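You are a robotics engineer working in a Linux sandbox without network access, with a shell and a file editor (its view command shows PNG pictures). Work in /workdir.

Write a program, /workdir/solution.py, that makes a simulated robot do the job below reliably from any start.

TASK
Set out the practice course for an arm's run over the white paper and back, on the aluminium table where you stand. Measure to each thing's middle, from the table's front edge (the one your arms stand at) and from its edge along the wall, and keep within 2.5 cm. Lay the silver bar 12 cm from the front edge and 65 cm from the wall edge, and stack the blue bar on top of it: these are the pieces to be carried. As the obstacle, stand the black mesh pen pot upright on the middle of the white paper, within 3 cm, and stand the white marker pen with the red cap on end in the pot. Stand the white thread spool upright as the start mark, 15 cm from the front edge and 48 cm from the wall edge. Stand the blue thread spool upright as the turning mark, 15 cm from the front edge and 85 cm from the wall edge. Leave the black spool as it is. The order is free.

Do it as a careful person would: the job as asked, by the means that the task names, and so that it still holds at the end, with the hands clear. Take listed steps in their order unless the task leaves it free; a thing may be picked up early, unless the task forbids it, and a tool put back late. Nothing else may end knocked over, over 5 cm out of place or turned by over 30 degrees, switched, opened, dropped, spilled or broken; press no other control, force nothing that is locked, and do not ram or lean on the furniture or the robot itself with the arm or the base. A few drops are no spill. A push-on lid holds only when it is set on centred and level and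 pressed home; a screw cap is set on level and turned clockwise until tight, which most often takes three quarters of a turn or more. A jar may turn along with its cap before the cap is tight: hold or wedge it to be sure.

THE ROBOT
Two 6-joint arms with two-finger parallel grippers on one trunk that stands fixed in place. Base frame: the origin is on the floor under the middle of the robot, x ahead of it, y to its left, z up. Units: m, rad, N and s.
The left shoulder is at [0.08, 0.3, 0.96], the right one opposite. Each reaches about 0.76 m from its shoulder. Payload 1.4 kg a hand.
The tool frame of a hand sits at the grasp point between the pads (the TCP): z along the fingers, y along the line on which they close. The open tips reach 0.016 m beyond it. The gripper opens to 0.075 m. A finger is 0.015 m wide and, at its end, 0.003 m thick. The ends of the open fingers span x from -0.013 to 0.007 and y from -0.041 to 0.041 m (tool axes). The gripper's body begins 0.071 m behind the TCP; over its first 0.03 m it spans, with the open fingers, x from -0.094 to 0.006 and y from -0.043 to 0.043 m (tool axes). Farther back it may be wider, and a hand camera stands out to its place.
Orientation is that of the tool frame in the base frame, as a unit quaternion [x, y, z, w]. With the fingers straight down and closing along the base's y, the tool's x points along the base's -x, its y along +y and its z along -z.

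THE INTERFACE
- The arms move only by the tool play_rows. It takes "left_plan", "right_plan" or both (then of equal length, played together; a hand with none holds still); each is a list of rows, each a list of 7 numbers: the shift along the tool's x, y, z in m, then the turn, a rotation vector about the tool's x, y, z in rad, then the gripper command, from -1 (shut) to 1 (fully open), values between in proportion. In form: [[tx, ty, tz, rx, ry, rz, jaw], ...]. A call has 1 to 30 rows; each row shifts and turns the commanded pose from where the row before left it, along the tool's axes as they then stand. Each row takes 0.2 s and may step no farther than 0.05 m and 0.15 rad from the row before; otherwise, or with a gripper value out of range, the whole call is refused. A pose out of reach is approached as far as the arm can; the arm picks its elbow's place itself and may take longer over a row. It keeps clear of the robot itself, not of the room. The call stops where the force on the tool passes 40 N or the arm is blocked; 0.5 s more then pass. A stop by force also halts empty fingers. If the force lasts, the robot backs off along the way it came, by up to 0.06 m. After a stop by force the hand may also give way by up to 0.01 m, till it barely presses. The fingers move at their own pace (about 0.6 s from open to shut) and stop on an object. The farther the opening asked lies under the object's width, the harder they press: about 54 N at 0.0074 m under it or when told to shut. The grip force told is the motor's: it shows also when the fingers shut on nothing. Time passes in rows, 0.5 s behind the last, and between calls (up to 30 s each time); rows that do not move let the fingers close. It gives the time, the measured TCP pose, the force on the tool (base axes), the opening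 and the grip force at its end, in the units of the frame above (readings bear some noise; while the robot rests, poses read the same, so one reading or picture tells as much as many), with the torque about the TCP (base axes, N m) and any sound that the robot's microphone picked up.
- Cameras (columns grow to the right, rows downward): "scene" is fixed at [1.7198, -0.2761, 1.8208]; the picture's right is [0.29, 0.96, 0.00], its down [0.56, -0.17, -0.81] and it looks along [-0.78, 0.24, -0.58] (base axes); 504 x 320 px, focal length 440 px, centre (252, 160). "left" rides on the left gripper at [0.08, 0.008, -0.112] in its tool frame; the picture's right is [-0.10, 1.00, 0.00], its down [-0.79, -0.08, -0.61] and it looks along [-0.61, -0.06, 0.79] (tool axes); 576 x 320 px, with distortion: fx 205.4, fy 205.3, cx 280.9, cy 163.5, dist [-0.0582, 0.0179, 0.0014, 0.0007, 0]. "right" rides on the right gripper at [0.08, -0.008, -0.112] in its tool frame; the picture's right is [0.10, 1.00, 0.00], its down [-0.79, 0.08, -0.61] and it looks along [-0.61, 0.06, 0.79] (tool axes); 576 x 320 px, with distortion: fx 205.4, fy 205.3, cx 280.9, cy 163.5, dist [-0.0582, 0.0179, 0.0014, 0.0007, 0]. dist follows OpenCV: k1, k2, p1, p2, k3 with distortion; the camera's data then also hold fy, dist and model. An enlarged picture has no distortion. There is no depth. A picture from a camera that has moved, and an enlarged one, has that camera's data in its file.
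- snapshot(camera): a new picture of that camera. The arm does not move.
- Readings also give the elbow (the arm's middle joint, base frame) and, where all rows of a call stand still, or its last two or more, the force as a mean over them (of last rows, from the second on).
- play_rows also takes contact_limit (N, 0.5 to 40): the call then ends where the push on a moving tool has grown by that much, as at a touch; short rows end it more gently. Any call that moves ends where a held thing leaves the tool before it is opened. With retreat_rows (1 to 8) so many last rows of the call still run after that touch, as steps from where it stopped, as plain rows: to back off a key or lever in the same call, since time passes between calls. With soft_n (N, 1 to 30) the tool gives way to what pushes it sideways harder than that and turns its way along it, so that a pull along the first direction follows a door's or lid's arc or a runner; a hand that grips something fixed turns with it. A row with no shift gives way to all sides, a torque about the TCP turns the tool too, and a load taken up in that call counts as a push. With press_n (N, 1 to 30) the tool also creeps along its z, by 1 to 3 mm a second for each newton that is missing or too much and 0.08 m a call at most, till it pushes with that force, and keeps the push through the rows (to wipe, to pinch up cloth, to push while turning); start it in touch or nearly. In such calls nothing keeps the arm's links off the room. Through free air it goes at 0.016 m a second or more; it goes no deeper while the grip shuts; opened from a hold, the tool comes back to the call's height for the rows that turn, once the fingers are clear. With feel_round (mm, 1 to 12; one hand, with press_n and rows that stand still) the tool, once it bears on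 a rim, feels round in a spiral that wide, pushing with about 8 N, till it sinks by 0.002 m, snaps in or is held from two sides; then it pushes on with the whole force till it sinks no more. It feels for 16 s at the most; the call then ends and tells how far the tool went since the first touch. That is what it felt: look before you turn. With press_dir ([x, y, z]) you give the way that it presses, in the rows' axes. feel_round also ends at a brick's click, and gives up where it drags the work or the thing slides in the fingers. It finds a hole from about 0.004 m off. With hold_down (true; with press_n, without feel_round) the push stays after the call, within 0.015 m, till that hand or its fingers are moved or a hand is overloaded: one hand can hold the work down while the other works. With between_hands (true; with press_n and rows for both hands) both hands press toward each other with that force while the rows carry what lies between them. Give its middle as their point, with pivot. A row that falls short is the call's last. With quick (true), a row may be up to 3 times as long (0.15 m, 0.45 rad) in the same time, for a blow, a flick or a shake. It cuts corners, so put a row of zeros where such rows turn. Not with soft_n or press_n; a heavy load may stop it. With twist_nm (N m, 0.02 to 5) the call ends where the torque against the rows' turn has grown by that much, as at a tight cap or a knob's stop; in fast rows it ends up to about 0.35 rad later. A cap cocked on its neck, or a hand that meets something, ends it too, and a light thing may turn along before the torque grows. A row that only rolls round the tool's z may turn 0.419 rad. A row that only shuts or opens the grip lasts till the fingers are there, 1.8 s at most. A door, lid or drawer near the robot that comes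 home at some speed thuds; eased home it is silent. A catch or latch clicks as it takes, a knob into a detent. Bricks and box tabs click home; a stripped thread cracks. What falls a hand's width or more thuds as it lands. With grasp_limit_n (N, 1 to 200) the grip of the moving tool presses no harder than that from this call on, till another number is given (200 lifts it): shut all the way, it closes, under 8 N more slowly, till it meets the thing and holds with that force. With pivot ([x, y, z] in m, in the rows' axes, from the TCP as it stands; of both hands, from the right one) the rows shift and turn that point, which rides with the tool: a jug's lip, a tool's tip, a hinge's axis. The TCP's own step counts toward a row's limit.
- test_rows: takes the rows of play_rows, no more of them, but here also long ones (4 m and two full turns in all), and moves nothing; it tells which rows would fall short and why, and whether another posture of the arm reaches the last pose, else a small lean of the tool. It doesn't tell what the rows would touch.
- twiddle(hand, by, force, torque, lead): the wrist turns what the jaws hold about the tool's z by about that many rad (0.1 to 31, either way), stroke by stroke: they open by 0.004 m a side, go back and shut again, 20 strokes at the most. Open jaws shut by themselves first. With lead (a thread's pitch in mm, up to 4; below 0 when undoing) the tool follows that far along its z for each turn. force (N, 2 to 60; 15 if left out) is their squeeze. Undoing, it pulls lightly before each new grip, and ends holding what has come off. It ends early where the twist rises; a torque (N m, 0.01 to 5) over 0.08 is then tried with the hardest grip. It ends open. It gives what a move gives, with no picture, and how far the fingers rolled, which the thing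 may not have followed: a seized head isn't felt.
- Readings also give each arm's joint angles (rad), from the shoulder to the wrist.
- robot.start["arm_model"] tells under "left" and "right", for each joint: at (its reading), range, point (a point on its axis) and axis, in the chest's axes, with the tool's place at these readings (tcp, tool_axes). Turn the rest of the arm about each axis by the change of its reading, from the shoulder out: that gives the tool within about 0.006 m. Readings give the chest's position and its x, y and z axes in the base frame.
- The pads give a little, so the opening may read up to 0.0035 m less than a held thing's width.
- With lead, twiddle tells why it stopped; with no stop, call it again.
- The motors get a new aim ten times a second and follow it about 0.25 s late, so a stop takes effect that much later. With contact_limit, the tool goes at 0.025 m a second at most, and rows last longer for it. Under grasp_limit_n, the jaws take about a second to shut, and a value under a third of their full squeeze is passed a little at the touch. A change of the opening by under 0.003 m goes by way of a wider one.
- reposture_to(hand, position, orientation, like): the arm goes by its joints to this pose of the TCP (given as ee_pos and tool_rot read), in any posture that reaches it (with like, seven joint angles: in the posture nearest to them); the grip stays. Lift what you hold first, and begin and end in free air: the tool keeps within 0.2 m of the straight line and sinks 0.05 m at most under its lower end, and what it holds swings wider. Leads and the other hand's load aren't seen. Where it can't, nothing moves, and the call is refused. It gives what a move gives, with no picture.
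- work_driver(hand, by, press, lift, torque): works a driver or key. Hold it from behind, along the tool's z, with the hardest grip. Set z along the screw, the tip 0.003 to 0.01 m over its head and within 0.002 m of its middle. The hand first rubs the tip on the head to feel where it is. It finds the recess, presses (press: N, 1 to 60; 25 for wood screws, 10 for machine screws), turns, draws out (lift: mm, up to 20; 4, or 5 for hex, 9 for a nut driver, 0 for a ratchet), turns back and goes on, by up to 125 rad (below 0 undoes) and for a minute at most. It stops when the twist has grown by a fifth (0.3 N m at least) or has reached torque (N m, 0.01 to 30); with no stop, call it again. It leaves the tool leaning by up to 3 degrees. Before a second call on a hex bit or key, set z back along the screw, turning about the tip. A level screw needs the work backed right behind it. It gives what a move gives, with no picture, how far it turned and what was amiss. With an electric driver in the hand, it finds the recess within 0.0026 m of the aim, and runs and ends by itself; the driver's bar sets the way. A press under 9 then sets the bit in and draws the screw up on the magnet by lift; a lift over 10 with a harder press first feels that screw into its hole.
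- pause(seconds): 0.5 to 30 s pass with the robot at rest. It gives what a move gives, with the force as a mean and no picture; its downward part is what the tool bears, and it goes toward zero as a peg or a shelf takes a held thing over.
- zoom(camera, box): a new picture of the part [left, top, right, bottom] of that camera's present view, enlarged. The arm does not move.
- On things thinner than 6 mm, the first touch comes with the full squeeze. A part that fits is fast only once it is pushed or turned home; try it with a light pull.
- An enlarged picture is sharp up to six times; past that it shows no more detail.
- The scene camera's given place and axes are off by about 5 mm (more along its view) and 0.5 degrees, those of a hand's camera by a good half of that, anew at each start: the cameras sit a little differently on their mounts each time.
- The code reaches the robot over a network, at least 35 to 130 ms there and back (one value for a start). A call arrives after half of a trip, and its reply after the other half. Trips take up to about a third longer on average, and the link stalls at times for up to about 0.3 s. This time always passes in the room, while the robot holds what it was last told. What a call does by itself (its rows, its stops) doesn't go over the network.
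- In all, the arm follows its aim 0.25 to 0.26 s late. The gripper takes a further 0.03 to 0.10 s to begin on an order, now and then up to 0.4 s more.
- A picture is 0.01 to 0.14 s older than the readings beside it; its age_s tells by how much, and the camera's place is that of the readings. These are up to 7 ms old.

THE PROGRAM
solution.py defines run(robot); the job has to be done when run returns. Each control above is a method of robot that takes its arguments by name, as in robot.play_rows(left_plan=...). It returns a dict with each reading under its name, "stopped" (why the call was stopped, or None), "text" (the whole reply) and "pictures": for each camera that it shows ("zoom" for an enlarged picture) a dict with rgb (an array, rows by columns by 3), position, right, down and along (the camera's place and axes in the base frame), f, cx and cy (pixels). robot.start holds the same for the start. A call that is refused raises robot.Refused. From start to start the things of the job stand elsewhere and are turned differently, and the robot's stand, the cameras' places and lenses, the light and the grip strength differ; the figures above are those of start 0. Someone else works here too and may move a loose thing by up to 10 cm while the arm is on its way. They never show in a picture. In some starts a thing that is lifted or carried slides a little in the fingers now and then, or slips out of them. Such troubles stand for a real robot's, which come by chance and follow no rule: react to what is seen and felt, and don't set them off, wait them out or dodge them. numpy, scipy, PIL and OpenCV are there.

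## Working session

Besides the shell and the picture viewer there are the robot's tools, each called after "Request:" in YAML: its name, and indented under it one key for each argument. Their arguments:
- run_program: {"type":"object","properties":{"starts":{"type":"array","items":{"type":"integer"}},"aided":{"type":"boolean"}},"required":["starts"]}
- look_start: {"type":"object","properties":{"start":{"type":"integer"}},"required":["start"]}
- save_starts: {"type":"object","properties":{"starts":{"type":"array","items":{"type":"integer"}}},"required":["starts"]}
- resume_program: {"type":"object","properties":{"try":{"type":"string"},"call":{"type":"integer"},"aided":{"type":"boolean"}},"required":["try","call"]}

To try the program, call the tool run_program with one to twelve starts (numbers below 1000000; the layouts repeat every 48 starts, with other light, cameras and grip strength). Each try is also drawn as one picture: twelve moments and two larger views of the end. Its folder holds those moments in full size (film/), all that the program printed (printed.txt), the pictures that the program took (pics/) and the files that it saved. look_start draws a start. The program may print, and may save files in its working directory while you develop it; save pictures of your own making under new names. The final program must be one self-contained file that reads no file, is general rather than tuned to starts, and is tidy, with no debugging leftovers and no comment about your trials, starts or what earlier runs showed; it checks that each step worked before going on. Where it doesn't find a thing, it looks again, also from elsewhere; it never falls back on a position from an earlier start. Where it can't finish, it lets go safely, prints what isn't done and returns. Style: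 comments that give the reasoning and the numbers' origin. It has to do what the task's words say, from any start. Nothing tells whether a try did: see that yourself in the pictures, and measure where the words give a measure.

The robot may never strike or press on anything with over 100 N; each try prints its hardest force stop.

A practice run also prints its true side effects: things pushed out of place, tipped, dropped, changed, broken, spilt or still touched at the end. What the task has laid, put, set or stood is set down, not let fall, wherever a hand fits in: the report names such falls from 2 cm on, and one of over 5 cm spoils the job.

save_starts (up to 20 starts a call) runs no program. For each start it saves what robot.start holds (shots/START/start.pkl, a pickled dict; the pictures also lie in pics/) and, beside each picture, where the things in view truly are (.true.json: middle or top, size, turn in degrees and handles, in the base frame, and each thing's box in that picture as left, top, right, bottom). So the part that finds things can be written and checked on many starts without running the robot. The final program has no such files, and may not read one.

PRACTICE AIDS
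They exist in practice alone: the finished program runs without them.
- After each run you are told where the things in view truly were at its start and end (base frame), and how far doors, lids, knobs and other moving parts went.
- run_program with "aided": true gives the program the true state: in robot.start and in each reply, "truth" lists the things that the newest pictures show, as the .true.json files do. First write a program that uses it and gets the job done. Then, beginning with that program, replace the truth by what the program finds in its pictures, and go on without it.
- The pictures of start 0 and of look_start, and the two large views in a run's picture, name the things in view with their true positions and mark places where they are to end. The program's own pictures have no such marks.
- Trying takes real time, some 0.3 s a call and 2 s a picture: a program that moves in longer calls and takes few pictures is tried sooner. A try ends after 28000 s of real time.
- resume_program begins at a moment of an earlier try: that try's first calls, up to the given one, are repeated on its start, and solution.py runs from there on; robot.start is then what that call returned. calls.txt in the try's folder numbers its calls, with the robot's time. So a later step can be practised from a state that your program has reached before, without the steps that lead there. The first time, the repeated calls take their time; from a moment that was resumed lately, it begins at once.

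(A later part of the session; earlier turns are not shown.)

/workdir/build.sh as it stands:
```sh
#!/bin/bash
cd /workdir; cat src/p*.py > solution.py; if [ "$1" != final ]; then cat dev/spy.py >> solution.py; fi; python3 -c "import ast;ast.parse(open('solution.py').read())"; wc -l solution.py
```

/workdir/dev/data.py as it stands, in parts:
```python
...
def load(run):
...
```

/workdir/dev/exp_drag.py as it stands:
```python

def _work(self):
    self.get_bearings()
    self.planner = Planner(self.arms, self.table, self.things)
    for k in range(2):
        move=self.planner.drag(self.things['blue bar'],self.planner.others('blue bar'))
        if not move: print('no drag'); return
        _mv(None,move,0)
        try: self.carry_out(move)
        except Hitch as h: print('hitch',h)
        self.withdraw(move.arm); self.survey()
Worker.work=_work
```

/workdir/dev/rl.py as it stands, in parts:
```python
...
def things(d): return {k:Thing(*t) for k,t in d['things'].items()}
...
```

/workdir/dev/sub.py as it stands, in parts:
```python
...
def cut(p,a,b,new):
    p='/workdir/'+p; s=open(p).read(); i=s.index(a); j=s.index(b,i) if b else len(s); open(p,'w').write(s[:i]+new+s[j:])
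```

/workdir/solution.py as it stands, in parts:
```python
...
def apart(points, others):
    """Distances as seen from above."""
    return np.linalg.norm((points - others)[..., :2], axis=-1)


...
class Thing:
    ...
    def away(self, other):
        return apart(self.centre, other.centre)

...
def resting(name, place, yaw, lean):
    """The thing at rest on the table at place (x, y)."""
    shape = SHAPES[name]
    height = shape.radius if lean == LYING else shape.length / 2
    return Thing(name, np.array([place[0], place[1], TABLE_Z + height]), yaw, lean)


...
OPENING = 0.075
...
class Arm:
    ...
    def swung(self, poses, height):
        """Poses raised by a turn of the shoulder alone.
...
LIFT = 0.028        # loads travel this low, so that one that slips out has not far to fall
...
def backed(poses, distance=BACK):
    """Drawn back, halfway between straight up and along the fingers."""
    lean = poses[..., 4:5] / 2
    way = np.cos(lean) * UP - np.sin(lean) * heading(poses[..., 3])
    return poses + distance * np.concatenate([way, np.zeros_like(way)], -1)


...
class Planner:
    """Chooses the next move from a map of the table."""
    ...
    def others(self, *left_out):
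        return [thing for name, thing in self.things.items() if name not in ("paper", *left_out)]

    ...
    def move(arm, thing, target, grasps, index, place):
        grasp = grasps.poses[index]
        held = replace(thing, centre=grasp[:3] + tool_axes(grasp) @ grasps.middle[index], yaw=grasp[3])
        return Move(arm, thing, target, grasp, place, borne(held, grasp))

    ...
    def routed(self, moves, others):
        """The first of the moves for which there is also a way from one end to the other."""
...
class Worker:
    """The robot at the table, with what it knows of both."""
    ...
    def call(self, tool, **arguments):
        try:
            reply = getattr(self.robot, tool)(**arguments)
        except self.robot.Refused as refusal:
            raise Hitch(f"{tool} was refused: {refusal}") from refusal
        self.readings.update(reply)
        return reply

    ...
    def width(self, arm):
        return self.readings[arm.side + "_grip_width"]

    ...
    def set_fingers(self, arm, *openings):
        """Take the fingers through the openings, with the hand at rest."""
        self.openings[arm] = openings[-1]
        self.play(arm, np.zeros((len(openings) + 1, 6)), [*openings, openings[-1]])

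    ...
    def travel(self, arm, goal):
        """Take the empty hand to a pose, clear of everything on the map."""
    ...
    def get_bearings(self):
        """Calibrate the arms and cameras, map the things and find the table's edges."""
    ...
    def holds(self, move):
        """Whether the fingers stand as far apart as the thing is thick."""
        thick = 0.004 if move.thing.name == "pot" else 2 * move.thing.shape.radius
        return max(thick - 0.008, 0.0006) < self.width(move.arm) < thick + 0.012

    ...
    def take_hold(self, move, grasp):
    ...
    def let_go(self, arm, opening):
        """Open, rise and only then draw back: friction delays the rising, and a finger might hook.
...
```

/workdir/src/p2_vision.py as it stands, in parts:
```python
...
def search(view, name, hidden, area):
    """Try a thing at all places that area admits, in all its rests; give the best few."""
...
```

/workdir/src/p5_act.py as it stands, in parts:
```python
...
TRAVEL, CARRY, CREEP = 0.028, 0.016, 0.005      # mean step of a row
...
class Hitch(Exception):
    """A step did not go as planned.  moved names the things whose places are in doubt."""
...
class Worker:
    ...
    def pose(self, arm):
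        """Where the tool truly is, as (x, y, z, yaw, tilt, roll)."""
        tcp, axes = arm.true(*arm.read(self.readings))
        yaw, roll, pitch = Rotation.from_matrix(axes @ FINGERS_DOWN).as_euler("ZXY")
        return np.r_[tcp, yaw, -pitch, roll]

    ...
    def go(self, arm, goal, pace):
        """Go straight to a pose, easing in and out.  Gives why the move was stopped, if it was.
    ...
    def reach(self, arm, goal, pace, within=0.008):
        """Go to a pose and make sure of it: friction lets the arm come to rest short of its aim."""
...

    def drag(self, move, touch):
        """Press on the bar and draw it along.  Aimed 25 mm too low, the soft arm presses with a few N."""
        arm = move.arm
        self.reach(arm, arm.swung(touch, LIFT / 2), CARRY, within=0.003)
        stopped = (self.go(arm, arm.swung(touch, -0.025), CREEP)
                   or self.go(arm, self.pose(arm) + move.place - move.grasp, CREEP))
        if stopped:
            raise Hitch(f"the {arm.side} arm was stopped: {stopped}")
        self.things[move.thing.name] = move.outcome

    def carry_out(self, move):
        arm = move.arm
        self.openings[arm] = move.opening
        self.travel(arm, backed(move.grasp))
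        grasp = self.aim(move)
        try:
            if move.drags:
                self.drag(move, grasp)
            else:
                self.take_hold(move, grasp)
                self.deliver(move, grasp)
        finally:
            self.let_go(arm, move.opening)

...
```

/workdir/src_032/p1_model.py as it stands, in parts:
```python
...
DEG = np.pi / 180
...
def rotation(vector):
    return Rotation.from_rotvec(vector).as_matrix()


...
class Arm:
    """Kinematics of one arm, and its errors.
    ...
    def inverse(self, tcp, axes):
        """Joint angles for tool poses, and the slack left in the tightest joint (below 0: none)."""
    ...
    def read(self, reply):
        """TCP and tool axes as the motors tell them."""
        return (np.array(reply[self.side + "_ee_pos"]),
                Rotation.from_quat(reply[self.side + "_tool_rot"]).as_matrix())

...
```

```bash
cd /workdir; python3 - <<'E'
import sys; sys.path.insert(0,'dev')
from sub import *
cut('src/p5_act.py','    def drag(self, move, touch):','    def carry_out(self','''    def drag(self, move, touch):
        """Press on the bar and draw it along.  Aimed 30 mm too low, the soft arm presses with 5 to 8 N."""
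        arm, name = move.arm, move.thing.name
        self.reach(arm, arm.swung(touch, LIFT / 2), CARRY, within=0.004)
        self.go(arm, arm.swung(touch, -0.03), CREEP)
        if self.pose(arm)[2] < touch[2] - 0.012:
            raise Hitch(f"the fingertips did not meet the {name}")
        end = touch + move.place - move.grasp
        for _ in range(2):      # friction swallows a third of the first stroke
            if self.go(arm, np.r_[end[:2], self.pose(arm)[2:]], CREEP):
                raise Hitch(f"the {name} is stuck")
        self.things[name] = move.outcome

''')
E
./build.sh; cat dev/exp_drag.py >> solution.py
```

```text
1952 solution.py
```

Request:
run_program:
  starts: [229,277,325,373,181,531]
  aided: true

```text
start 229: the program ran to its end; ended at 143 s after 95 calls; force stops 0; side effects: none; picture: runs/036_start229/film.png
truly, at the start (base frame, m): raw aluminium bar middle [0.726, 0.11, 0.863], turned -87.0 degrees; aluminium table top top [0.871, 0.146, 0.85], turned -90.0 degrees; finished anodised bar middle [0.7, 0.397, 0.862], turned 32.0 degrees; pen pot middle [0.642, -0.247, 0.899], turned -95.0 degrees; sheet of paper middle [0.718, 0.102, 0.85]; marker pen middle [0.552, 0.175, 0.859], turned -129.0 degrees; part-used thread spool middle [0.472, -0.027, 0.895], turned 90.0 degrees; part-used thread spool middle [0.514, -0.235, 0.895], turned -11.0 degrees; computer plug middle [0.43, -0.55, 0.838], turned -90.0 degrees; thread spool middle [0.647, 0.495, 0.895], turned -90.0 degrees; power lead middle [0.636, -0.551, 0.836]; keyboard lead middle [0.674, -0.603, 0.82]
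truly, at the end (base frame, m): raw aluminium bar middle [0.726, 0.11, 0.863], turned -87.0 degrees; aluminium table top top [0.871, 0.146, 0.85], turned -90.0 degrees; finished anodised bar middle [0.616, 0.356, 0.862], turned -2.0 degrees; pen pot middle [0.642, -0.247, 0.899], turned -95.0 degrees; sheet of paper middle [0.718, 0.102, 0.85]; marker pen middle [0.552, 0.175, 0.859], turned -129.0 degrees; part-used thread spool middle [0.472, -0.027, 0.895], turned 90.0 degrees; part-used thread spool middle [0.514, -0.235, 0.895], turned -11.0 degrees; computer plug middle [0.43, -0.55, 0.838], turned -90.0 degrees
truly, parts that move: main switch turns from 0 (shut) to 90 (open) degrees: 90 at the start, 90 to 90 on the way, 90 at the end; feeder ram slides from 0 (shut) to 124 (open) mm: 0 at the start, 0 to 0 on the way, 0 at the end
Not in place: silver bar, blue bar, white spool, pot, blue spool, marker

start 277: the program ran to its end; ended at 146 s after 97 calls; force stops 0; side effects: none; picture: runs/036_start277/film.png
truly, at the start (base frame, m): raw aluminium bar middle [0.726, 0.11, 0.863], turned -87.0 degrees; aluminium table top top [0.871, 0.146, 0.85], turned -90.0 degrees; finished anodised bar middle [0.7, 0.397, 0.862], turned 32.0 degrees; pen pot middle [0.642, -0.247, 0.899], turned -95.0 degrees; sheet of paper middle [0.718, 0.102, 0.85]; marker pen middle [0.552, 0.175, 0.859], turned -129.0 degrees; part-used thread spool middle [0.472, -0.027, 0.895], turned 90.0 degrees; part-used thread spool middle [0.514, -0.235, 0.895], turned -11.0 degrees; computer plug middle [0.43, -0.55, 0.838], turned -90.0 degrees; thread spool middle [0.647, 0.495, 0.895], turned -90.0 degrees; power lead middle [0.636, -0.551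, 0.836]; keyboard lead middle [0.674, -0.603, 0.82]
truly, at the end (base frame, m): raw aluminium bar middle [0.726, 0.11, 0.863], turned -87.0 degrees; aluminium table top top [0.871, 0.146, 0.85], turned -90.0 degrees; finished anodised bar middle [0.616, 0.355, 0.862], turned 4.0 degrees; pen pot middle [0.642, -0.247, 0.899], turned -95.0 degrees; sheet of paper middle [0.718, 0.102, 0.85]; marker pen middle [0.552, 0.175, 0.859], turned -129.0 degrees; part-used thread spool middle [0.472, -0.027, 0.895], turned 90.0 degrees; part-used thread spool middle [0.514, -0.235, 0.895], turned -11.0 degrees; computer plug middle [0.43, -0.55, 0.838], turned -90.0 degrees
truly, parts that move: main switch turns from 0 (shut) to 90 (open) degrees: 90 at the start, 90 to 90 on the way, 90 at the end; feeder ram slides from 0 (shut) to 124 (open) mm: 0 at the start, 0 to 0 on the way, 0 at the end
Not in place: silver bar, blue bar, white spool, pot, blue spool, marker

start 325: the program ran to its end; ended at 146 s after 105 calls; force stops 0; side effects: none; picture: runs/036_start325/film.png
truly, at the start (base frame, m): raw aluminium bar middle [0.726, 0.11, 0.863], turned -87.0 degrees; aluminium table top top [0.871, 0.146, 0.85], turned -90.0 degrees; finished anodised bar middle [0.7, 0.397, 0.862], turned 32.0 degrees; pen pot middle [0.642, -0.247, 0.899], turned -95.0 degrees; sheet of paper middle [0.718, 0.102, 0.85]; marker pen middle [0.552, 0.175, 0.859], turned -129.0 degrees; part-used thread spool middle [0.472, -0.027, 0.895], turned 90.0 degrees; part-used thread spool middle [0.514, -0.235, 0.895], turned -11.0 degrees; computer plug middle [0.43, -0.55, 0.838], turned -90.0 degrees; thread spool middle [0.647, 0.495, 0.895], turned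 -90.0 degrees; power lead middle [0.636, -0.551, 0.836]; keyboard lead middle [0.674, -0.603, 0.82]
truly, at the end (base frame, m): raw aluminium bar middle [0.726, 0.11, 0.863], turned -87.0 degrees; aluminium table top top [0.871, 0.146, 0.85], turned -90.0 degrees; finished anodised bar middle [0.609, 0.358, 0.862], turned -2.0 degrees; pen pot middle [0.642, -0.247, 0.899], turned -95.0 degrees; sheet of paper middle [0.718, 0.102, 0.85]; marker pen middle [0.552, 0.175, 0.859], turned -129.0 degrees; part-used thread spool middle [0.472, -0.027, 0.895], turned 90.0 degrees; part-used thread spool middle [0.514, -0.235, 0.895], turned -11.0 degrees; computer plug middle [0.43, -0.55, 0.838], turned -90.0 degrees
truly, parts that move: main switch turns from 0 (shut) to 90 (open) degrees: 90 at the start, 90 to 90 on the way, 90 at the end; feeder ram slides from 0 (shut) to 124 (open) mm: 0 at the start, 0 to 0 on the way, 0 at the end
Not in place: silver bar, blue bar, white spool, pot, blue spool, marker

start 373: the program ran to its end; ended at 211 s after 123 calls; force stops 0; side effects: none; picture: runs/036_start373/film.png
truly, at the start (base frame, m): raw aluminium bar middle [0.726, 0.11, 0.863], turned -87.0 degrees; aluminium table top top [0.871, 0.146, 0.85], turned -90.0 degrees; finished anodised bar middle [0.7, 0.397, 0.862], turned 32.0 degrees; pen pot middle [0.642, -0.247, 0.899], turned -95.0 degrees; sheet of paper middle [0.718, 0.102, 0.85]; marker pen middle [0.552, 0.175, 0.859], turned -129.0 degrees; part-used thread spool middle [0.472, -0.027, 0.895], turned 90.0 degrees; part-used thread spool middle [0.514, -0.235, 0.895], turned -11.0 degrees; computer plug middle [0.43, -0.55, 0.838], turned -90.0 degrees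; thread spool middle [0.647, 0.495, 0.895], turned -90.0 degrees; power lead middle [0.636, -0.551, 0.836]; keyboard lead middle [0.674, -0.603, 0.82]
truly, at the end (base frame, m): raw aluminium bar middle [0.726, 0.11, 0.863], turned -87.0 degrees; aluminium table top top [0.871, 0.146, 0.85], turned -90.0 degrees; finished anodised bar middle [0.552, 0.384, 0.862], turned 28.0 degrees; pen pot middle [0.642, -0.247, 0.899], turned -95.0 degrees; sheet of paper middle [0.718, 0.102, 0.85]; marker pen middle [0.552, 0.175, 0.859], turned -129.0 degrees; part-used thread spool middle [0.472, -0.027, 0.895], turned 90.0 degrees; part-used thread spool middle [0.514, -0.235, 0.895], turned -11.0 degrees; computer plug middle [0.43, -0.55, 0.838], turned -90.0 degrees
truly, parts that move: main switch turns from 0 (shut) to 90 (open) degrees: 90 at the start, 90 to 90 on the way, 90 at the end; feeder ram slides from 0 (shut) to 124 (open) mm: 0 at the start, 0 to 0 on the way, 0 at the end
hitch the fingertips did not meet the blue bar
Not in place: silver bar, blue bar, white spool, pot, blue spool, marker

start 181: the program ran to its end; ended at 149 s after 106 calls; force stops 0; side effects: none; picture: runs/036_start181/film.png
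truly, at the start (base frame, m): raw aluminium bar middle [0.726, 0.11, 0.863], turned -87.0 degrees; aluminium table top top [0.871, 0.146, 0.85], turned -90.0 degrees; finished anodised bar middle [0.7, 0.397, 0.862], turned 32.0 degrees; pen pot middle [0.642, -0.247, 0.899], turned -95.0 degrees; sheet of paper middle [0.718, 0.102, 0.85]; marker pen middle [0.552, 0.175, 0.859], turned -129.0 degrees; part-used thread spool middle [0.472, -0.027, 0.895], turned 90.0 degrees; part-used thread spool middle [0.514, -0.235, 0.895], turned -11.0 degrees; computer plug middle [0.43, -0.55, 0.838], turned -90.0 degrees; thread spool middle [0.647, 0.495, 0.895], turned -90.0 degrees; power lead middle [0.636, -0.551, 0.836]; keyboard lead middle [0.674, -0.603, 0.82]
truly, at the end (base frame, m): raw aluminium bar middle [0.726, 0.11, 0.863], turned -87.0 degrees; aluminium table top top [0.871, 0.146, 0.85], turned -90.0 degrees; finished anodised bar middle [0.627, 0.35, 0.862], turned -3.0 degrees; pen pot middle [0.642, -0.247, 0.899], turned -95.0 degrees; sheet of paper middle [0.718, 0.102, 0.85]; marker pen middle [0.552, 0.175, 0.859], turned -129.0 degrees; part-used thread spool middle [0.472, -0.027, 0.895], turned 90.0 degrees; part-used thread spool middle [0.514, -0.235, 0.895], turned -11.0 degrees; computer plug middle [0.43, -0.55, 0.838], turned -90.0 degrees
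truly, parts that move: main switch turns from 0 (shut) to 90 (open) degrees: 90 at the start, 90 to 90 on the way, 90 at the end; feeder ram slides from 0 (shut) to 124 (open) mm: 0 at the start, 0 to 0 on the way, 0 at the end
Not in place: silver bar, blue bar, white spool, pot, blue spool, marker

start 531: the program ran to its end; ended at 174 s after 117 calls; force stops 0; side effects: none; picture: runs/036_start531/film.png
truly, at the start (base frame, m): raw aluminium bar middle [0.67, 0.096, 0.863], turned -87.0 degrees; aluminium table top top [0.822, 0.146, 0.85], turned -90.0 degrees; finished anodised bar middle [0.557, 0.392, 0.862], turned -83.0 degrees; pen pot middle [0.559, -0.186, 0.899], turned -172.0 degrees; sheet of paper middle [0.668, 0.102, 0.85]; marker pen middle [0.423, 0.233, 0.859], turned 70.0 degrees; part-used thread spool middle [0.432, -0.074, 0.895], turned 25.0 degrees; part-used thread spool middle [0.448, -0.351, 0.895], turned -12.0 degrees; computer plug middle [0.38, -0.55, 0.838], turned -90.0 degrees; thread spool middle [0.597, 0.495, 0.895], turned -90.0 degrees; main switch middle [0.22, 0.58, 0.748], turned to 90.0 degrees (shut 0.0, open 90.0); power lead middle [0.586, -0.551, 0.836]; keyboard lead middle [0.624, -0.603, 0.82]
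truly, at the end (base frame, m): raw aluminium bar middle [0.67, 0.096, 0.863], turned -87.0 degrees; aluminium table top top [0.822, 0.146, 0.85], turned -90.0 degrees; finished anodised bar middle [0.476, 0.412, 0.862], turned -91.0 degrees; pen pot middle [0.559, -0.186, 0.899], turned -172.0 degrees; sheet of paper middle [0.668, 0.102, 0.85]; marker pen middle [0.423, 0.233, 0.859], turned 70.0 degrees; part-used thread spool middle [0.432, -0.074, 0.895], turned 25.0 degrees; part-used thread spool middle [0.448, -0.351, 0.895], turned -12.0 degrees; computer plug middle [0.38, -0.55, 0.838], turned -90.0 degrees; main switch middle [0.22, 0.58, 0.748], turned to 90.0 degrees (shut 0.0, open 90.0)
truly, parts that move: main switch turns from 0 (shut) to 90 (open) degrees: 90 at the start, 90 to 90 on the way, 90 at the end
hitch the fingertips did not meet the blue bar
Not in place: silver bar, blue bar, white spool, pot, blue spool, marker
```

```bash
cd /workdir; for s in 229 277 325 373 181 531; do echo "== $s"; awk '/DPEEK|hitch|no drag/{print substr($0,1,120)} /MAP/{print}' runs/036_start$s/dbg.txt | sed -E 's/paper.*(blue ba\([^)]*\)).*/\1/'; done; sed -n '/DPEEK before/,/MAP/p' runs/036_start229/dbg.txt | head -16 | cut -c1-150
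```

```text
== 229
#32 MAP 34s blue ba(0.340,0.343,122)
  #43 DPEEK before bar [0.7   0.397 0.862] yaw 32.0 tilt 0 tip [0.676 0.391 0.944]
  #49 DPEEK after bar [0.672 0.379 0.862] yaw 16.0 tilt 0 tip [0.674 0.366 0.873]
#64 MAP 0s blue ba(0.303,0.368,100)
  #74 DPEEK before bar [0.663 0.375 0.862] yaw 10.0 tilt 0 tip [0.642 0.372 0.947]
  #80 DPEEK after bar [0.629 0.358 0.862] yaw 1.0 tilt 0 tip [0.626 0.354 0.874]
#95 MAP 0s blue ba(0.256,0.387,90)
== 277
#32 MAP 34s blue ba(0.340,0.346,122)
  #43 DPEEK before bar [0.7   0.397 0.862] yaw 32.0 tilt 0 tip [0.67  0.393 0.94 ]
  #50 DPEEK after bar [0.671 0.377 0.862] yaw 16.0 tilt 0 tip [0.672 0.362 0.873]
#66 MAP 0s blue ba(0.305,0.370,101)
  #76 DPEEK before bar [0.664 0.373 0.862] yaw 11.0 tilt 0 tip [0.639 0.37  0.946]
  #82 DPEEK after bar [0.63  0.357 0.862] yaw 5.0 tilt 0 tip [0.626 0.352 0.873]
#97 MAP 0s blue ba(0.257,0.389,95)
== 325
#34 MAP 33s blue ba(0.341,0.345,122)
  #47 DPEEK before bar [0.7   0.397 0.862] yaw 32.0 tilt 0 tip [0.671 0.388 0.943]
  #52 DPEEK after bar [0.667 0.38  0.862] yaw 5.0 tilt 0 tip [0.668 0.365 0.871]
#69 MAP 0s blue ba(0.299,0.367,90)
  #82 DPEEK before bar [0.658 0.377 0.862] yaw 0.0 tilt 0 tip [0.636 0.373 0.943]
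  #87 DPEEK after bar [0.622 0.36  0.863] yaw 1.0 tilt 0 tip [0.618 0.356 0.873]
#105 MAP 0s blue ba(0.250,0.386,89)
== 373
#32 MAP 33s blue ba(0.341,0.342,122)
  #44 DPEEK before bar [0.7   0.397 0.862] yaw 32.0 tilt 0 tip [0.674 0.391 0.941]
hitch the fingertips did not meet the blue bar
#91 MAP 22s blue ba(0.250,0.342,122)
  #101 DPEEK before bar [0.608 0.398 0.862] yaw 32.0 tilt 0 tip [0.591 0.398 0.944]
  #107 DPEEK after bar [0.569 0.39  0.862] yaw 32.0 tilt 0 tip [0.565 0.39  0.873]
#123 MAP 1s blue ba(0.195,0.356,115)
== 181
#34 MAP 32s blue ba(0.344,0.341,121)
  #48 DPEEK before bar [0.7   0.397 0.862] yaw 32.0 tilt 0 tip [0.676 0.39  0.94 ]
  #54 DPEEK after bar [0.673 0.381 0.862] yaw 12.0 tilt 0 tip [0.674 0.367 0.873]
#71 MAP 0s blue ba(0.308,0.364,97)
  #83 DPEEK before bar [0.665 0.377 0.862] yaw 6.0 tilt 0 tip [0.642 0.372 0.945]
  #89 DPEEK after bar [0.637 0.352 0.862] yaw 4.0 tilt 0 tip [0.636 0.344 0.873]
#106 MAP 1s blue ba(0.269,0.391,88)
== 531
#32 MAP 17s blue ba(0.250,0.353,8)
  #42 DPEEK before bar [0.557 0.392 0.862] yaw -83.0 tilt 0 tip [0.54  0.391 0.952]
hitch the fingertips did not meet the blue bar
#87 MAP 9s blue ba(0.214,0.302,0)
  #97 DPEEK before bar [0.521 0.443 0.862] yaw -90.0 tilt 0 tip [0.505 0.438 0.952]
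  #102 DPEEK after bar [0.487 0.416 0.862] yaw -91.0 tilt 0 tip [0.485 0.412 0.874]
#117 MAP 0s blue ba(0.168,0.334,-1)
  #43 DPEEK before bar [0.7   0.397 0.862] yaw 32.0 tilt 0 tip [0.676 0.391 0.944]
  #44 l go [0.698 0.396 0.906] y19 t46 r0 err(ahead,side,up)[-3.1 -1.  -4. ] [-0.4 -0.7  0.1] F[-11.8  -0.2  -1.4] w3.1 g0  
  #45 l go [0.698 0.396 0.906] y19 t46 r0 err(ahead,side,up)[ 1.2 -0.6  0.7] [0.1 0.2 0.2] F[7.5 1.  1.3] w3.1 g0  
  #46 l go [0.693 0.396 0.862] y19 t42 r0 err(ahead,side,up)[12.4 -2.5 29.4] [-0.2  4.3 -0.6] F[-0.6 -0.6  5.8] w3.1 g0  
  #47 l go [0.667 0.362 0.891] y19 t47 r-1 err(ahead,side,up)[14.   3.6 -1.8] [ 0.7  2.3 -0.3] F[6.5 0.9 3.9] w3.5 g0  
  #48 l go [0.667 0.362 0.889] y20 t49 r-1 err(ahead,side,up)[0.  1.1 0.1] [ 0.2 -0.1  0.1] F[6.7 2.  3.1] w3.5 g0  
  #49 DPEEK after bar [0.672 0.379 0.862] yaw 16.0 tilt 0 tip [0.674 0.366 0.873]
  #50 PEEK lowered off(ahead,side,up) [ 2.3 13.3  1.3] {'yaw': 16.0, 'tilt': 0, 'foot_top_z': [0.85, 0.875]}
  #51 l fingers 0.004 -> w3.5 grip 0.2 z0.8894 F[6.3 1.2 3.4]
  #52 l go [0.67  0.364 0.917] y20 t51 r-1 err(ahead,side,up)[-12.4   0.2 -25.6] [-0.1 -4.5  0.6] F[11.9  1.6 -0.3] w3.5 g0  
  #53 l go [0.67  0.364 0.917] y20 t51 r-1 err(ahead,side,up)[-11.    0.  -15.5] [-0.3 -3.3  0.6] F[ 2.7 -0.2  0.1] w3.2 g0  
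  #54 l go [0.67  0.364 0.917] y20 t51 r-1 err(ahead,side,up)[-0.7 -1.4  0.6] [-0.  -0.5 -0.1] F[-0.6  0.4 -1.1] w3.2 g0  
  #55 l go [0.638 0.353 0.958] y20 t49 r-1 err(ahead,side,up)[3.4 1.2 3.7] [-0.1  1.1 -0.1] F[ 6.2  0.5 -1.5] w3.2 g0  
  #56 l go [0.632 0.356 1.036] y19 t50 r-1 err(ahead,side,up)[-2.5 -0.3 -1.8] [ 0.4 -0.3 -0.1] F[-6.4 -0.2 -3.9] w3.2 g0  
  #57 l go [0.168 0.468 1.03 ] y57 t15 r0 err(ahead,side,up)[4.5 0.9 2.8] [-0.   0.7 -0.5] F[1.4 0.6 0.7] w3.2 g0  
  #58 l fingers 0.075 -> w74.6 grip 0.1 z1.0334 F[0.2 0.3 0.9]
```

```bash
cd /workdir; cp -r src src_036; cat > dev/t52.py <<'E'
exec(open('/workdir/dev/rl.py').read())
MODEL=pickle.load(open('/workdir/shots/0/start.pkl','rb'))['arm_model']
def moves(run):
    L=pickle.load(open(f'/workdir/runs/{run}/log.pkl','rb')); out=[]
    arms={s:Arm(s,MODEL[s]) for s in ('left','right')}; cmd={}; last={}
    for x in L:
        if x[1]!='play_rows': continue
        r=x[3]
        for s,a in arms.items():
            rows=x[2].get(s+'_plan')
            if rows is None or s+'_ee_pos' not in r: continue
            meas=a.read(r); qm=a.inverse(*meas)[0]
            if s not in cmd or r['stopped']:
                cmd[s]=meas; last[s]=qm; 
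                if r['stopped']: out.append(None)
                continue
            p,R=cmd[s]; Q=[a.inverse(p,R)[0]]
            for row in rows:
                p=p+R@row[:3]; R=R@rotation(row[3:6]); Q.append(a.inverse(p,R)[0])
            cmd[s]=(p,R)
            out.append(dict(n=x[0],side=s,Q=np.array(Q),q0=last[s],q1=qm,grip=r[s+'_grasp_force'],w=r[s+'_grip_width'],z=meas[0][2])); last[s]=qm
    return out
if __name__=='__main__':
  for run in sys.argv[1:]:
    M=[m for m in moves(run) if m]
    for s in ('left','right'):
        mm=[m for m in M if m['side']==s and m['grip']<5]
        txt=[]
        for j in range(6):
            d=np.array([m['q1'][j]-m['q0'][j] for m in mm]); e=np.array([m['Q'][-1,j]-m['q1'][j] for m in mm])
            lastdir=np.array([np.sign(m['Q'][-1,j]-m['Q'][max(-len(m['Q']),-4),j]) for m in mm])
            ok=(abs(d)>3*DEG)&(lastdir==np.sign(d))
            p,n=e[ok&(d>0)]/DEG,e[ok&(d<0)]/DEG
            if len(p)>1 and len(n)>1: txt.append(f"j{j}: {(p.mean()-n.mean())/2:5.2f} (sd {p.std():.2f},{n.std():.2f})")
        print(run,s[0],' '.join(txt))
E
python3 dev/t52.py $(ls runs | grep ^032 | head -8)
```

```text
032_start480 l j0: -0.06 (sd 0.17,0.42) j1:  0.64 (sd 0.56,0.36) j2:  0.38 (sd 0.61,1.12) j3:  0.41 (sd 0.55,0.45) j4:  0.14 (sd 0.42,0.91) j5:  0.28 (sd 0.28,0.45)
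032_start480 r j0:  0.02 (sd 0.17,0.33) j1:  0.60 (sd 0.32,0.28) j2:  0.06 (sd 0.23,0.41) j3:  0.20 (sd 0.29,0.30) j4:  0.14 (sd 0.13,0.32) j5:  0.21 (sd 0.24,0.23)
032_start482 l j0: -0.04 (sd 0.20,0.41) j1:  0.57 (sd 0.48,0.13) j2:  0.59 (sd 0.71,0.99) j3:  0.59 (sd 0.33,0.50) j4:  0.28 (sd 0.25,0.69) j5:  0.29 (sd 0.22,0.30)
032_start482 r j0: -0.14 (sd 0.48,0.39) j1:  0.74 (sd 0.31,0.09) j2:  0.22 (sd 0.52,0.87) j3:  0.21 (sd 0.54,0.13) j4:  0.09 (sd 0.06,0.60) j5:  0.23 (sd 0.10,0.50)
032_start495 l j0: -0.39 (sd 0.50,0.74) j1:  0.74 (sd 0.39,0.46) j2:  0.34 (sd 0.90,0.69) j3:  0.18 (sd 0.66,0.50) j4:  0.04 (sd 0.18,0.53) j5:  0.02 (sd 0.44,0.85)
032_start495 r j0:  0.03 (sd 0.22,0.24) j1:  0.64 (sd 0.26,0.17) j2:  0.26 (sd 0.57,0.49) j3:  0.50 (sd 0.36,0.34) j4:  0.16 (sd 0.44,0.60) j5:  0.39 (sd 0.17,0.20)
032_start497 l j0: -0.21 (sd 0.60,0.84) j1:  0.67 (sd 1.10,0.70) j2: -0.29 (sd 1.53,2.28) j3: -0.35 (sd 0.68,0.83) j4:  0.45 (sd 0.31,0.20) j5:  0.08 (sd 0.88,1.10)
032_start497 r j0: -0.03 (sd 0.13,0.23) j1:  0.76 (sd 0.43,0.39) j2:  0.22 (sd 0.55,0.69) j3:  0.28 (sd 0.39,0.41) j4:  0.41 (sd 0.19,0.20) j5:  0.24 (sd 0.21,0.48)
032_start500 l j0: -0.02 (sd 0.17,0.39) j1:  0.64 (sd 0.30,0.32) j2:  0.50 (sd 0.38,0.43) j3:  0.53 (sd 0.31,0.41) j4:  0.17 (sd 0.32,0.70) j5:  0.26 (sd 0.23,0.32)
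032_start500 r j0: -0.14 (sd 0.14,0.37) j1:  0.65 (sd 0.13,0.19) j2:  0.36 (sd 0.62,0.33) j3:  0.31 (sd 0.21,0.71) j4:  0.05 (sd 0.36,0.53) j5:  0.20 (sd 0.05,0.39)
032_start501 l j0: -0.27 (sd 0.62,0.49) j1:  0.72 (sd 0.49,0.24) j2:  0.35 (sd 0.65,0.79) j3:  0.23 (sd 0.35,0.24) j4: -0.08 (sd 0.13,0.53) j5:  0.37 (sd 0.69,0.46)
032_start501 r j0: -0.15 (sd 0.17,0.35) j1:  0.48 (sd 0.27,0.25) j2:  0.34 (sd 0.47,0.55) j3:  0.47 (sd 0.58,0.16) j4:  0.10 (sd 0.06,0.55) j5:  0.14 (sd 0.09,0.47)
032_start503 l j0: -0.19 (sd 0.29,0.40) j1:  0.72 (sd 0.68,0.38) j2: -0.05 (sd 1.22,0.81) j3: -0.17 (sd 0.42,0.81) j4:  0.54 (sd 0.21,0.14) j5: -0.11 (sd 0.47,0.86)
032_start503 r j0: -0.21 (sd 0.15,0.37) j1:  0.55 (sd 0.23,0.08) j2:  0.43 (sd 0.80,0.42) j3:  0.60 (sd 0.53,0.31) j4:  0.12 (sd 0.38,0.62) j5:  0.27 (sd 0.10,0.49)
032_start504 l j0: -0.18 (sd 0.17,0.45) j1:  0.62 (sd 0.41,0.30) j2:  0.30 (sd 0.43,0.80) j3:  0.34 (sd 0.36,0.34) j4:  0.21 (sd 0.53,0.79) j5:  0.18 (sd 0.26,0.38)
032_start504 r j0: -0.13 (sd 0.20,0.40) j1:  0.45 (sd 0.15,0.15) j2:  0.16 (sd 0.58,0.60) j3:  0.30 (sd 0.54,0.35) j4:  0.15 (sd 0.33,0.54) j5:  0.12 (sd 0.17,0.52)
```

```bash
cd /workdir; cat > dev/t53.py <<'E'
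import glob,re,numpy as np
rx=re.compile(r'#(\d+) ([lr]) go \[([^\]]*)\] y(-?\d+) t(-?\d+) r(-?\d+) err\(ahead,side,up\)\[([^\]]*)\] \[([^\]]*)\] F\[([^\]]*)\] w([\d.]+) g(\d+)')
for f in sorted(glob.glob('runs/03[0-2]*/dbg.txt')):
    mv=None; prev=None; seq=[]
    for l in open(f):
        if ' MOVE ' in l: mv=l; seq=[]
        m=rx.search(l)
        if m and mv and mv.split()[4].startswith('pot') and int(m[11])>20:
            g=np.array(m[3].split(),float); e=np.array(m[7].split(),float); foot=np.array([.06,.3 if m[2]=='l' else -.3])
            seq.append(f"r{np.hypot(*(g[:2]-foot)):.3f}z{1000*(g[2]-.95):.0f}:{e[2]:+.0f}")
        if 'PEEK above' in l and seq: print(f.split('/')[1][4:],' '.join(seq)); seq=[]; mv=None
E
python3 dev/t53.py
```

```text
start385 r0.556z24:-18 r0.556z24:-2 r0.692z23:+20 r0.692z23:+2
start387 r0.697z28:-24 r0.697z28:-8 r0.697z28:-6 r0.697z28:+2 r0.640z29:-2 r0.640z27:+1
start389 r0.594z24:-20 r0.594z24:-2 r0.670z23:+16 r0.670z23:+2
start392 r0.550z28:-18 r0.550z28:-2 r0.717z27:+16 r0.717z27:+2
start394 r0.669z28:-27 r0.669z28:-1 r0.718z27:+18 r0.718z27:+2
start397 r0.584z28:-22 r0.584z28:+0 r0.653z28:+16 r0.720z44:+1 r0.721z27:-1
start400 r0.683z28:-25 r0.683z28:-7 r0.683z28:-4 r0.717z27:+23 r0.717z27:-0 r0.717z27:-21 r0.717z27:-1
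start403 r0.689z28:-25 r0.689z28:-6 r0.689z28:+3 r0.625z30:-7 r0.625z27:-0
start406 r0.546z28:-19 r0.546z28:-0 r0.720z27:+18 r0.720z27:+5 r0.720z27:-4 r0.720z27:-1
start409 r0.605z24:-25 r0.605z24:+2 r0.672z25:+14 r0.672z23:+1
start412 r0.634z28:-27 r0.634z28:-4 r0.740z28:+25 r0.740z28:+2
start415 r0.654z28:-26 r0.654z28:-8 r0.654z28:+1 r0.712z29:+19 r0.712z28:+4 r0.712z28:-0
start432 r0.704z28:-24 r0.704z28:-8 r0.704z28:-5 r0.751z28:+25 r0.751z28:+6 r0.751z28:+1
start434 r0.706z28:-28 r0.706z28:-5 r0.706z28:-1 r0.706z28:+5 r0.684z33:-8 r0.684z27:+0
start436 r0.666z24:-26 r0.666z24:-8 r0.666z24:+3 r0.679z26:+18 r0.679z23:+3 r0.679z23:-2
start438 r0.646z28:-24 r0.646z28:-5 r0.717z27:+21 r0.717z27:+1
start439 r0.647z20:-24 r0.647z20:-3 r0.642z19:+15 r0.642z19:+1
start441 r0.663z28:-25 r0.663z28:-0 r0.721z27:+16 r0.721z27:+2
start443 r0.707z28:-25 r0.707z28:-6 r0.707z28:-4 r0.639z27:-4 r0.639z27:+1
start444 r0.649z20:-25 r0.649z20:+3 r0.624z23:+3 r0.624z19:+10 r0.624z19:+5 r0.624z19:+3 r0.624z19:-2
start447 r0.656z20:-25 r0.656z20:-3 r0.514z19:-2 r0.514z19:+0
start447 r0.516z24:-16 r0.516z24:-4 r0.667z23:+19 r0.667z23:-1
start449 r0.588z28:-23 r0.588z28:+2 r0.755z30:+9 r0.756z28:+11 r0.756z28:-8 r0.756z28:-13 r0.756z28:-2
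start450 r0.639z28:-26 r0.639z28:-1 r0.718z27:+19 r0.718z27:+2
start452 r0.569z28:-19 r0.569z28:-3 r0.656z28:+16 r0.729z44:+3 r0.729z28:+1
start480 r0.736z28:-26 r0.736z28:-13 r0.736z28:+3 r0.676z31:-2 r0.676z27:+1
start482 r0.704z28:-27 r0.704z28:-14 r0.704z28:+2 r0.688z30:+2 r0.686z32:+7 r0.686z27:+10 r0.686z27:+4 r0.686z27:-0
start495 r0.651z20:-14 r0.651z20:+4 r0.506z23:-5 r0.507z19:-2
start495 r0.518z20:-18 r0.518z20:-6 r0.518z20:+3 r0.663z22:+14 r0.663z19:+1
start497 r0.587z28:-23 r0.587z28:-5 r0.587z28:-2 r0.753z28:+27 r0.753z28:-22 r0.753z28:-3 r0.753z28:+5 r0.753z28:+17 r0.753z59:-24 r0.753z59:+1 r0.753z29:+27 r0.586z56:-19 r0.587z28:+8 r0.587z28:+3 r0.587z28:-1
start497 r0.608z28:-25 r0.608z28:+1 r0.753z29:+8 r0.753z28:+12 r0.753z28:-14 r0.753z28:-9 r0.753z28:-0
start500 r0.569z28:-20 r0.569z28:-1 r0.655z28:+17 r0.725z45:+1 r0.726z28:-1
start501 r0.637z28:-24 r0.637z28:-2 r0.691z27:+16 r0.691z27:+1
start503 r0.620z24:-25 r0.620z24:-5 r0.664z24:+22 r0.671z45:-0 r0.672z23:-1
start504 r0.740z28:-23 r0.740z28:-19 r0.740z28:+2 r0.697z30:-2 r0.674z28:+1 r0.674z27:+1
start506 r0.690z28:-27 r0.690z28:-6 r0.690z28:+1 r0.512z28:-3 r0.512z27:+4 r0.512z27:-0
start506 r0.520z24:-3 r0.649z23:+20 r0.649z23:+4 r0.649z23:+1
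start507 r0.689z24:-25 r0.689z24:-10 r0.689z24:+5 r0.640z29:-3 r0.640z23:+2
start509 r0.566z28:-19 r0.566z28:-3 r0.640z28:+19 r0.691z47:-0 r0.691z27:+5 r0.691z27:-2
start510 r0.603z28:-28 r0.603z28:-5 r0.603z28:+2 r0.691z29:+16 r0.692z27:+4 r0.692z27:+1
```

```bash
cd /workdir; cat dev/exp_pot8.py | head -60; cat > dev/exp_drop.py <<'E'

def _work(self):
    self.get_bearings()
    P=self.planner = Planner(self.arms, self.table, self.things)
    def truth(arm):
        for cam in (arm.side,'scene'):
            r=self.call('snapshot',camera=cam)
            for t in r.get('truth',[]):
                if t['name']=='pen pot': return t
    t=truth(self.arms[1]); off=self.things['pot'].centre-np.array(t['centre']); off[2]=0
    g=np.random.default_rng(int(1e5*abs(off[0])))
    home=self.things['pot']
    for k in range(18):
        pot=self.things['pot']; others=P.others('pot')
        spot=home if home.away(pot)<0.06 or pot.lying else pot
        move=P.routed(P.moves(pot,[home,pot],others),others)
        if not move: print('no move'); return
        arm=move.arm; _W['m']=move; h=(0.016,0.03,0.047)[(k+int(1e5*abs(off[0])))%3]
        try:
            self.openings[arm]=move.opening
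            self.travel(arm,backed(move.grasp)); self.take_hold(move,move.grasp)
            self.reach(arm,move.lifted,CARRY,within=0.006)
            goal=move.grasp.copy(); goal[:2]=move.place[:2] if abs(move.place[3]-move.grasp[3])<.2 else goal[:2]
            self.reach(arm,arm.swung(goal,h),CREEP,within=0.004)
            a=truth(arm)
            self.call('play_rows',grasp_limit_n=1,**{arm.side+'_plan':[[0,0,0,0,0,0,-1]]*8})
            w=self.width(arm); how='limit'
            if self.holds(move):
                how='open'; self.set_fingers(arm,w+0.0035,w+0.0035,w+0.0035,w+.007,w+.007,w+.007)
            self.call('play_rows',grasp_limit_n=200,**{arm.side+'_plan':[[0,0,0,0,0,0,2*self.width(arm)/OPENING-1]]*5})
            b=truth(arm)
            print(f"#DROP h{1000*h:.0f} {how} w{1000*w:.1f} foot {a and a.get('foot_top_z')} tilt {a and a.get('tilt')} -> {b and b.get('tilt')} moved {1000*apart(np.array(a['centre']),np.array(b['centre'])) if a and b else -1:.0f}")
        except Hitch as e: print('#hitch',e)
        self.openings[arm]=0.02; self.let_go(arm,move.opening)
        b=truth(arm)
        if not b or b['tilt']>20: print('#END',b and b['tilt']); return
        self.things['pot']=resting('pot',np.array(b['centre'])+off,0.,0.)
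Worker.work=_work
E
./build.sh; cat dev/exp_drop.py >> solution.py
```

```text
# ======== experiment: lean the pot sideways, so that the inner finger lets it down
_ROLL=[0.]
def _go6(self, arm, goal, pace):
    start = self.pose(arm); r0=np.arcsin(arm.true(*arm.read(self.readings))[1][2,1]); r1=_ROLL[0]
    count = int(max(np.linalg.norm((goal - start)[:3]), np.linalg.norm(np.r_[(goal - start)[3:],r1-r0]) / 3.2) / pace) + 2
    if count > 30: return self.go(arm, (start + goal) / 2, pace) or self.go(arm, goal, pace)
    shares = np.linspace(0, 1, count + 1)[1:, None]; e=shares ** 2 * (3 - 2 * shares)
    poses = start + e * (goal - start)
    axes=turn(2,poses[:,3])@turn(0,r0+e[:,0]*(r1-r0))@turn(1,-poses[:,4])@FINGERS_DOWN
    frames = [arm.read(self.readings), *zip(*arm.command(poses[:, :3], axes))]
    steps = [np.r_[(after - before) @ axes, Rotation.from_matrix(axes.T @ turned).as_rotvec()] for (before, axes), (after, turned) in zip(frames, frames[1:])]
    return self.play(arm, steps, self.openings[arm])
Worker.go=_go6; _wrap(Worker,'go',_go)
def _st(w,arm=None):
    T={t['name']:t for t in w.robot.snapshot(camera=arm.side if arm else 'scene')['truth']}
    if arm and not {'pen pot','sheet of paper'}<=set(T): return _st(w)
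    p=T.get('pen pot',{}); q=T['sheet of paper']
    return np.array(p.get('centre',[0,0,0])),p.get('tilt',90),np.array(q['centre'])
def _job(self,names):
    for _ in range(6):
        move=self.planner.next_move(names)
        if not move: break
        try: self.carry_out(move)
        except Hitch as h: print('#hitch',h)
        self.withdraw(move.arm); self.survey()
N=14
def _cycles(self,n):
    P=self.planner; left,right=self.arms; last=None; s=_st(self); bias=(self.things['pot'].centre-s[0])*[1,1,0]; home=s[2].copy()
    if s[1]>20 or np.linalg.norm(bias)>.015: print('#skip'); return
    f=lambda v:'(%d,%d)'%tuple((1000*v@R*[1,sd,1])[:2].round())
    for k in range(n):
        pot=self.things['pot']=resting('pot',s[0]+bias,0.,STANDING); others=P.others('pot'); P.failed=[]
        move=None
        for arms in ([right],[left]):
            P.arms=arms; goal=resting('pot',s[2]+bias,0.,STANDING)
            move=P.routed(P.moves(pot,[goal]+[goal.shifted(*-d*heading(arms[0].bearing(goal.centre))[:2]) for d in(.01,.025,.04)],others),others)
            if move: break
        if not move: print('#out of reach'); break
        arm=move.arm; R=turn(2,move.place[3]); up=(0,0,.004)[k%3]; u=np.r_[0,0,up,0,0]
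        sd=np.sign((pot.centre-move.grasp[:3])@heading(move.grasp[3]+np.pi/2)); roll=(6,9)[k%2]*DEG; v=u-np.r_[sd*.09*np.sin(roll)*R[:,1],0,0]
        try:
            if last and last is not arm: self.withdraw(last)
            if last is not arm: self.openings[arm]=.034; self.travel(arm,backed(move.grasp))
            last=arm; self.take_hold(move,move.grasp+u)
            self.reach(arm,arm.swung(move.grasp+u,LIFT),CARRY,within=.006); _ROLL[0]=sd*roll
            self.reach(arm,move.above+v,CREEP,within=.003); self.check_hold(move)
            low=self.lower(arm,move.above+v,move.place+v)
        except Hitch as h:
            print('#hitch',h); _ROLL[0]=0.; self.let_go(arm,.034); self.withdraw(arm); last=None; s=_st(self)
            if s[1]>20: print('toppled otherwise'); break
            continue
        S=[_st(self,arm)]; h0=self.pose(arm); w0=self.width(arm); op=.034 if k%2==0 else .04
        steps=np.repeat(np.arange(w0+.0035,op,.0035),2); self.set_fingers(arm,*steps[:2]); S.append(_st(self,arm))
        self.set_fingers(arm,*steps[2:]); S.append(_st(self,arm)); pose=self.pose(arm)
        with suppress(Hitch):
            self.reach(arm,arm.swung(pose,LIFT),2*CREEP,within=.005); _ROLL[0]=0.; self.openings[arm]=.034
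        _ROLL[0]=0.; s=S[-1]
        if s[1]>0: S.append(_st(self,arm)); s=S[-1]
        ev=np.linalg.norm((s[0]-S[0][0])[:2])>.010+.001*S[0][1] or s[1]>5
1952 solution.py
```

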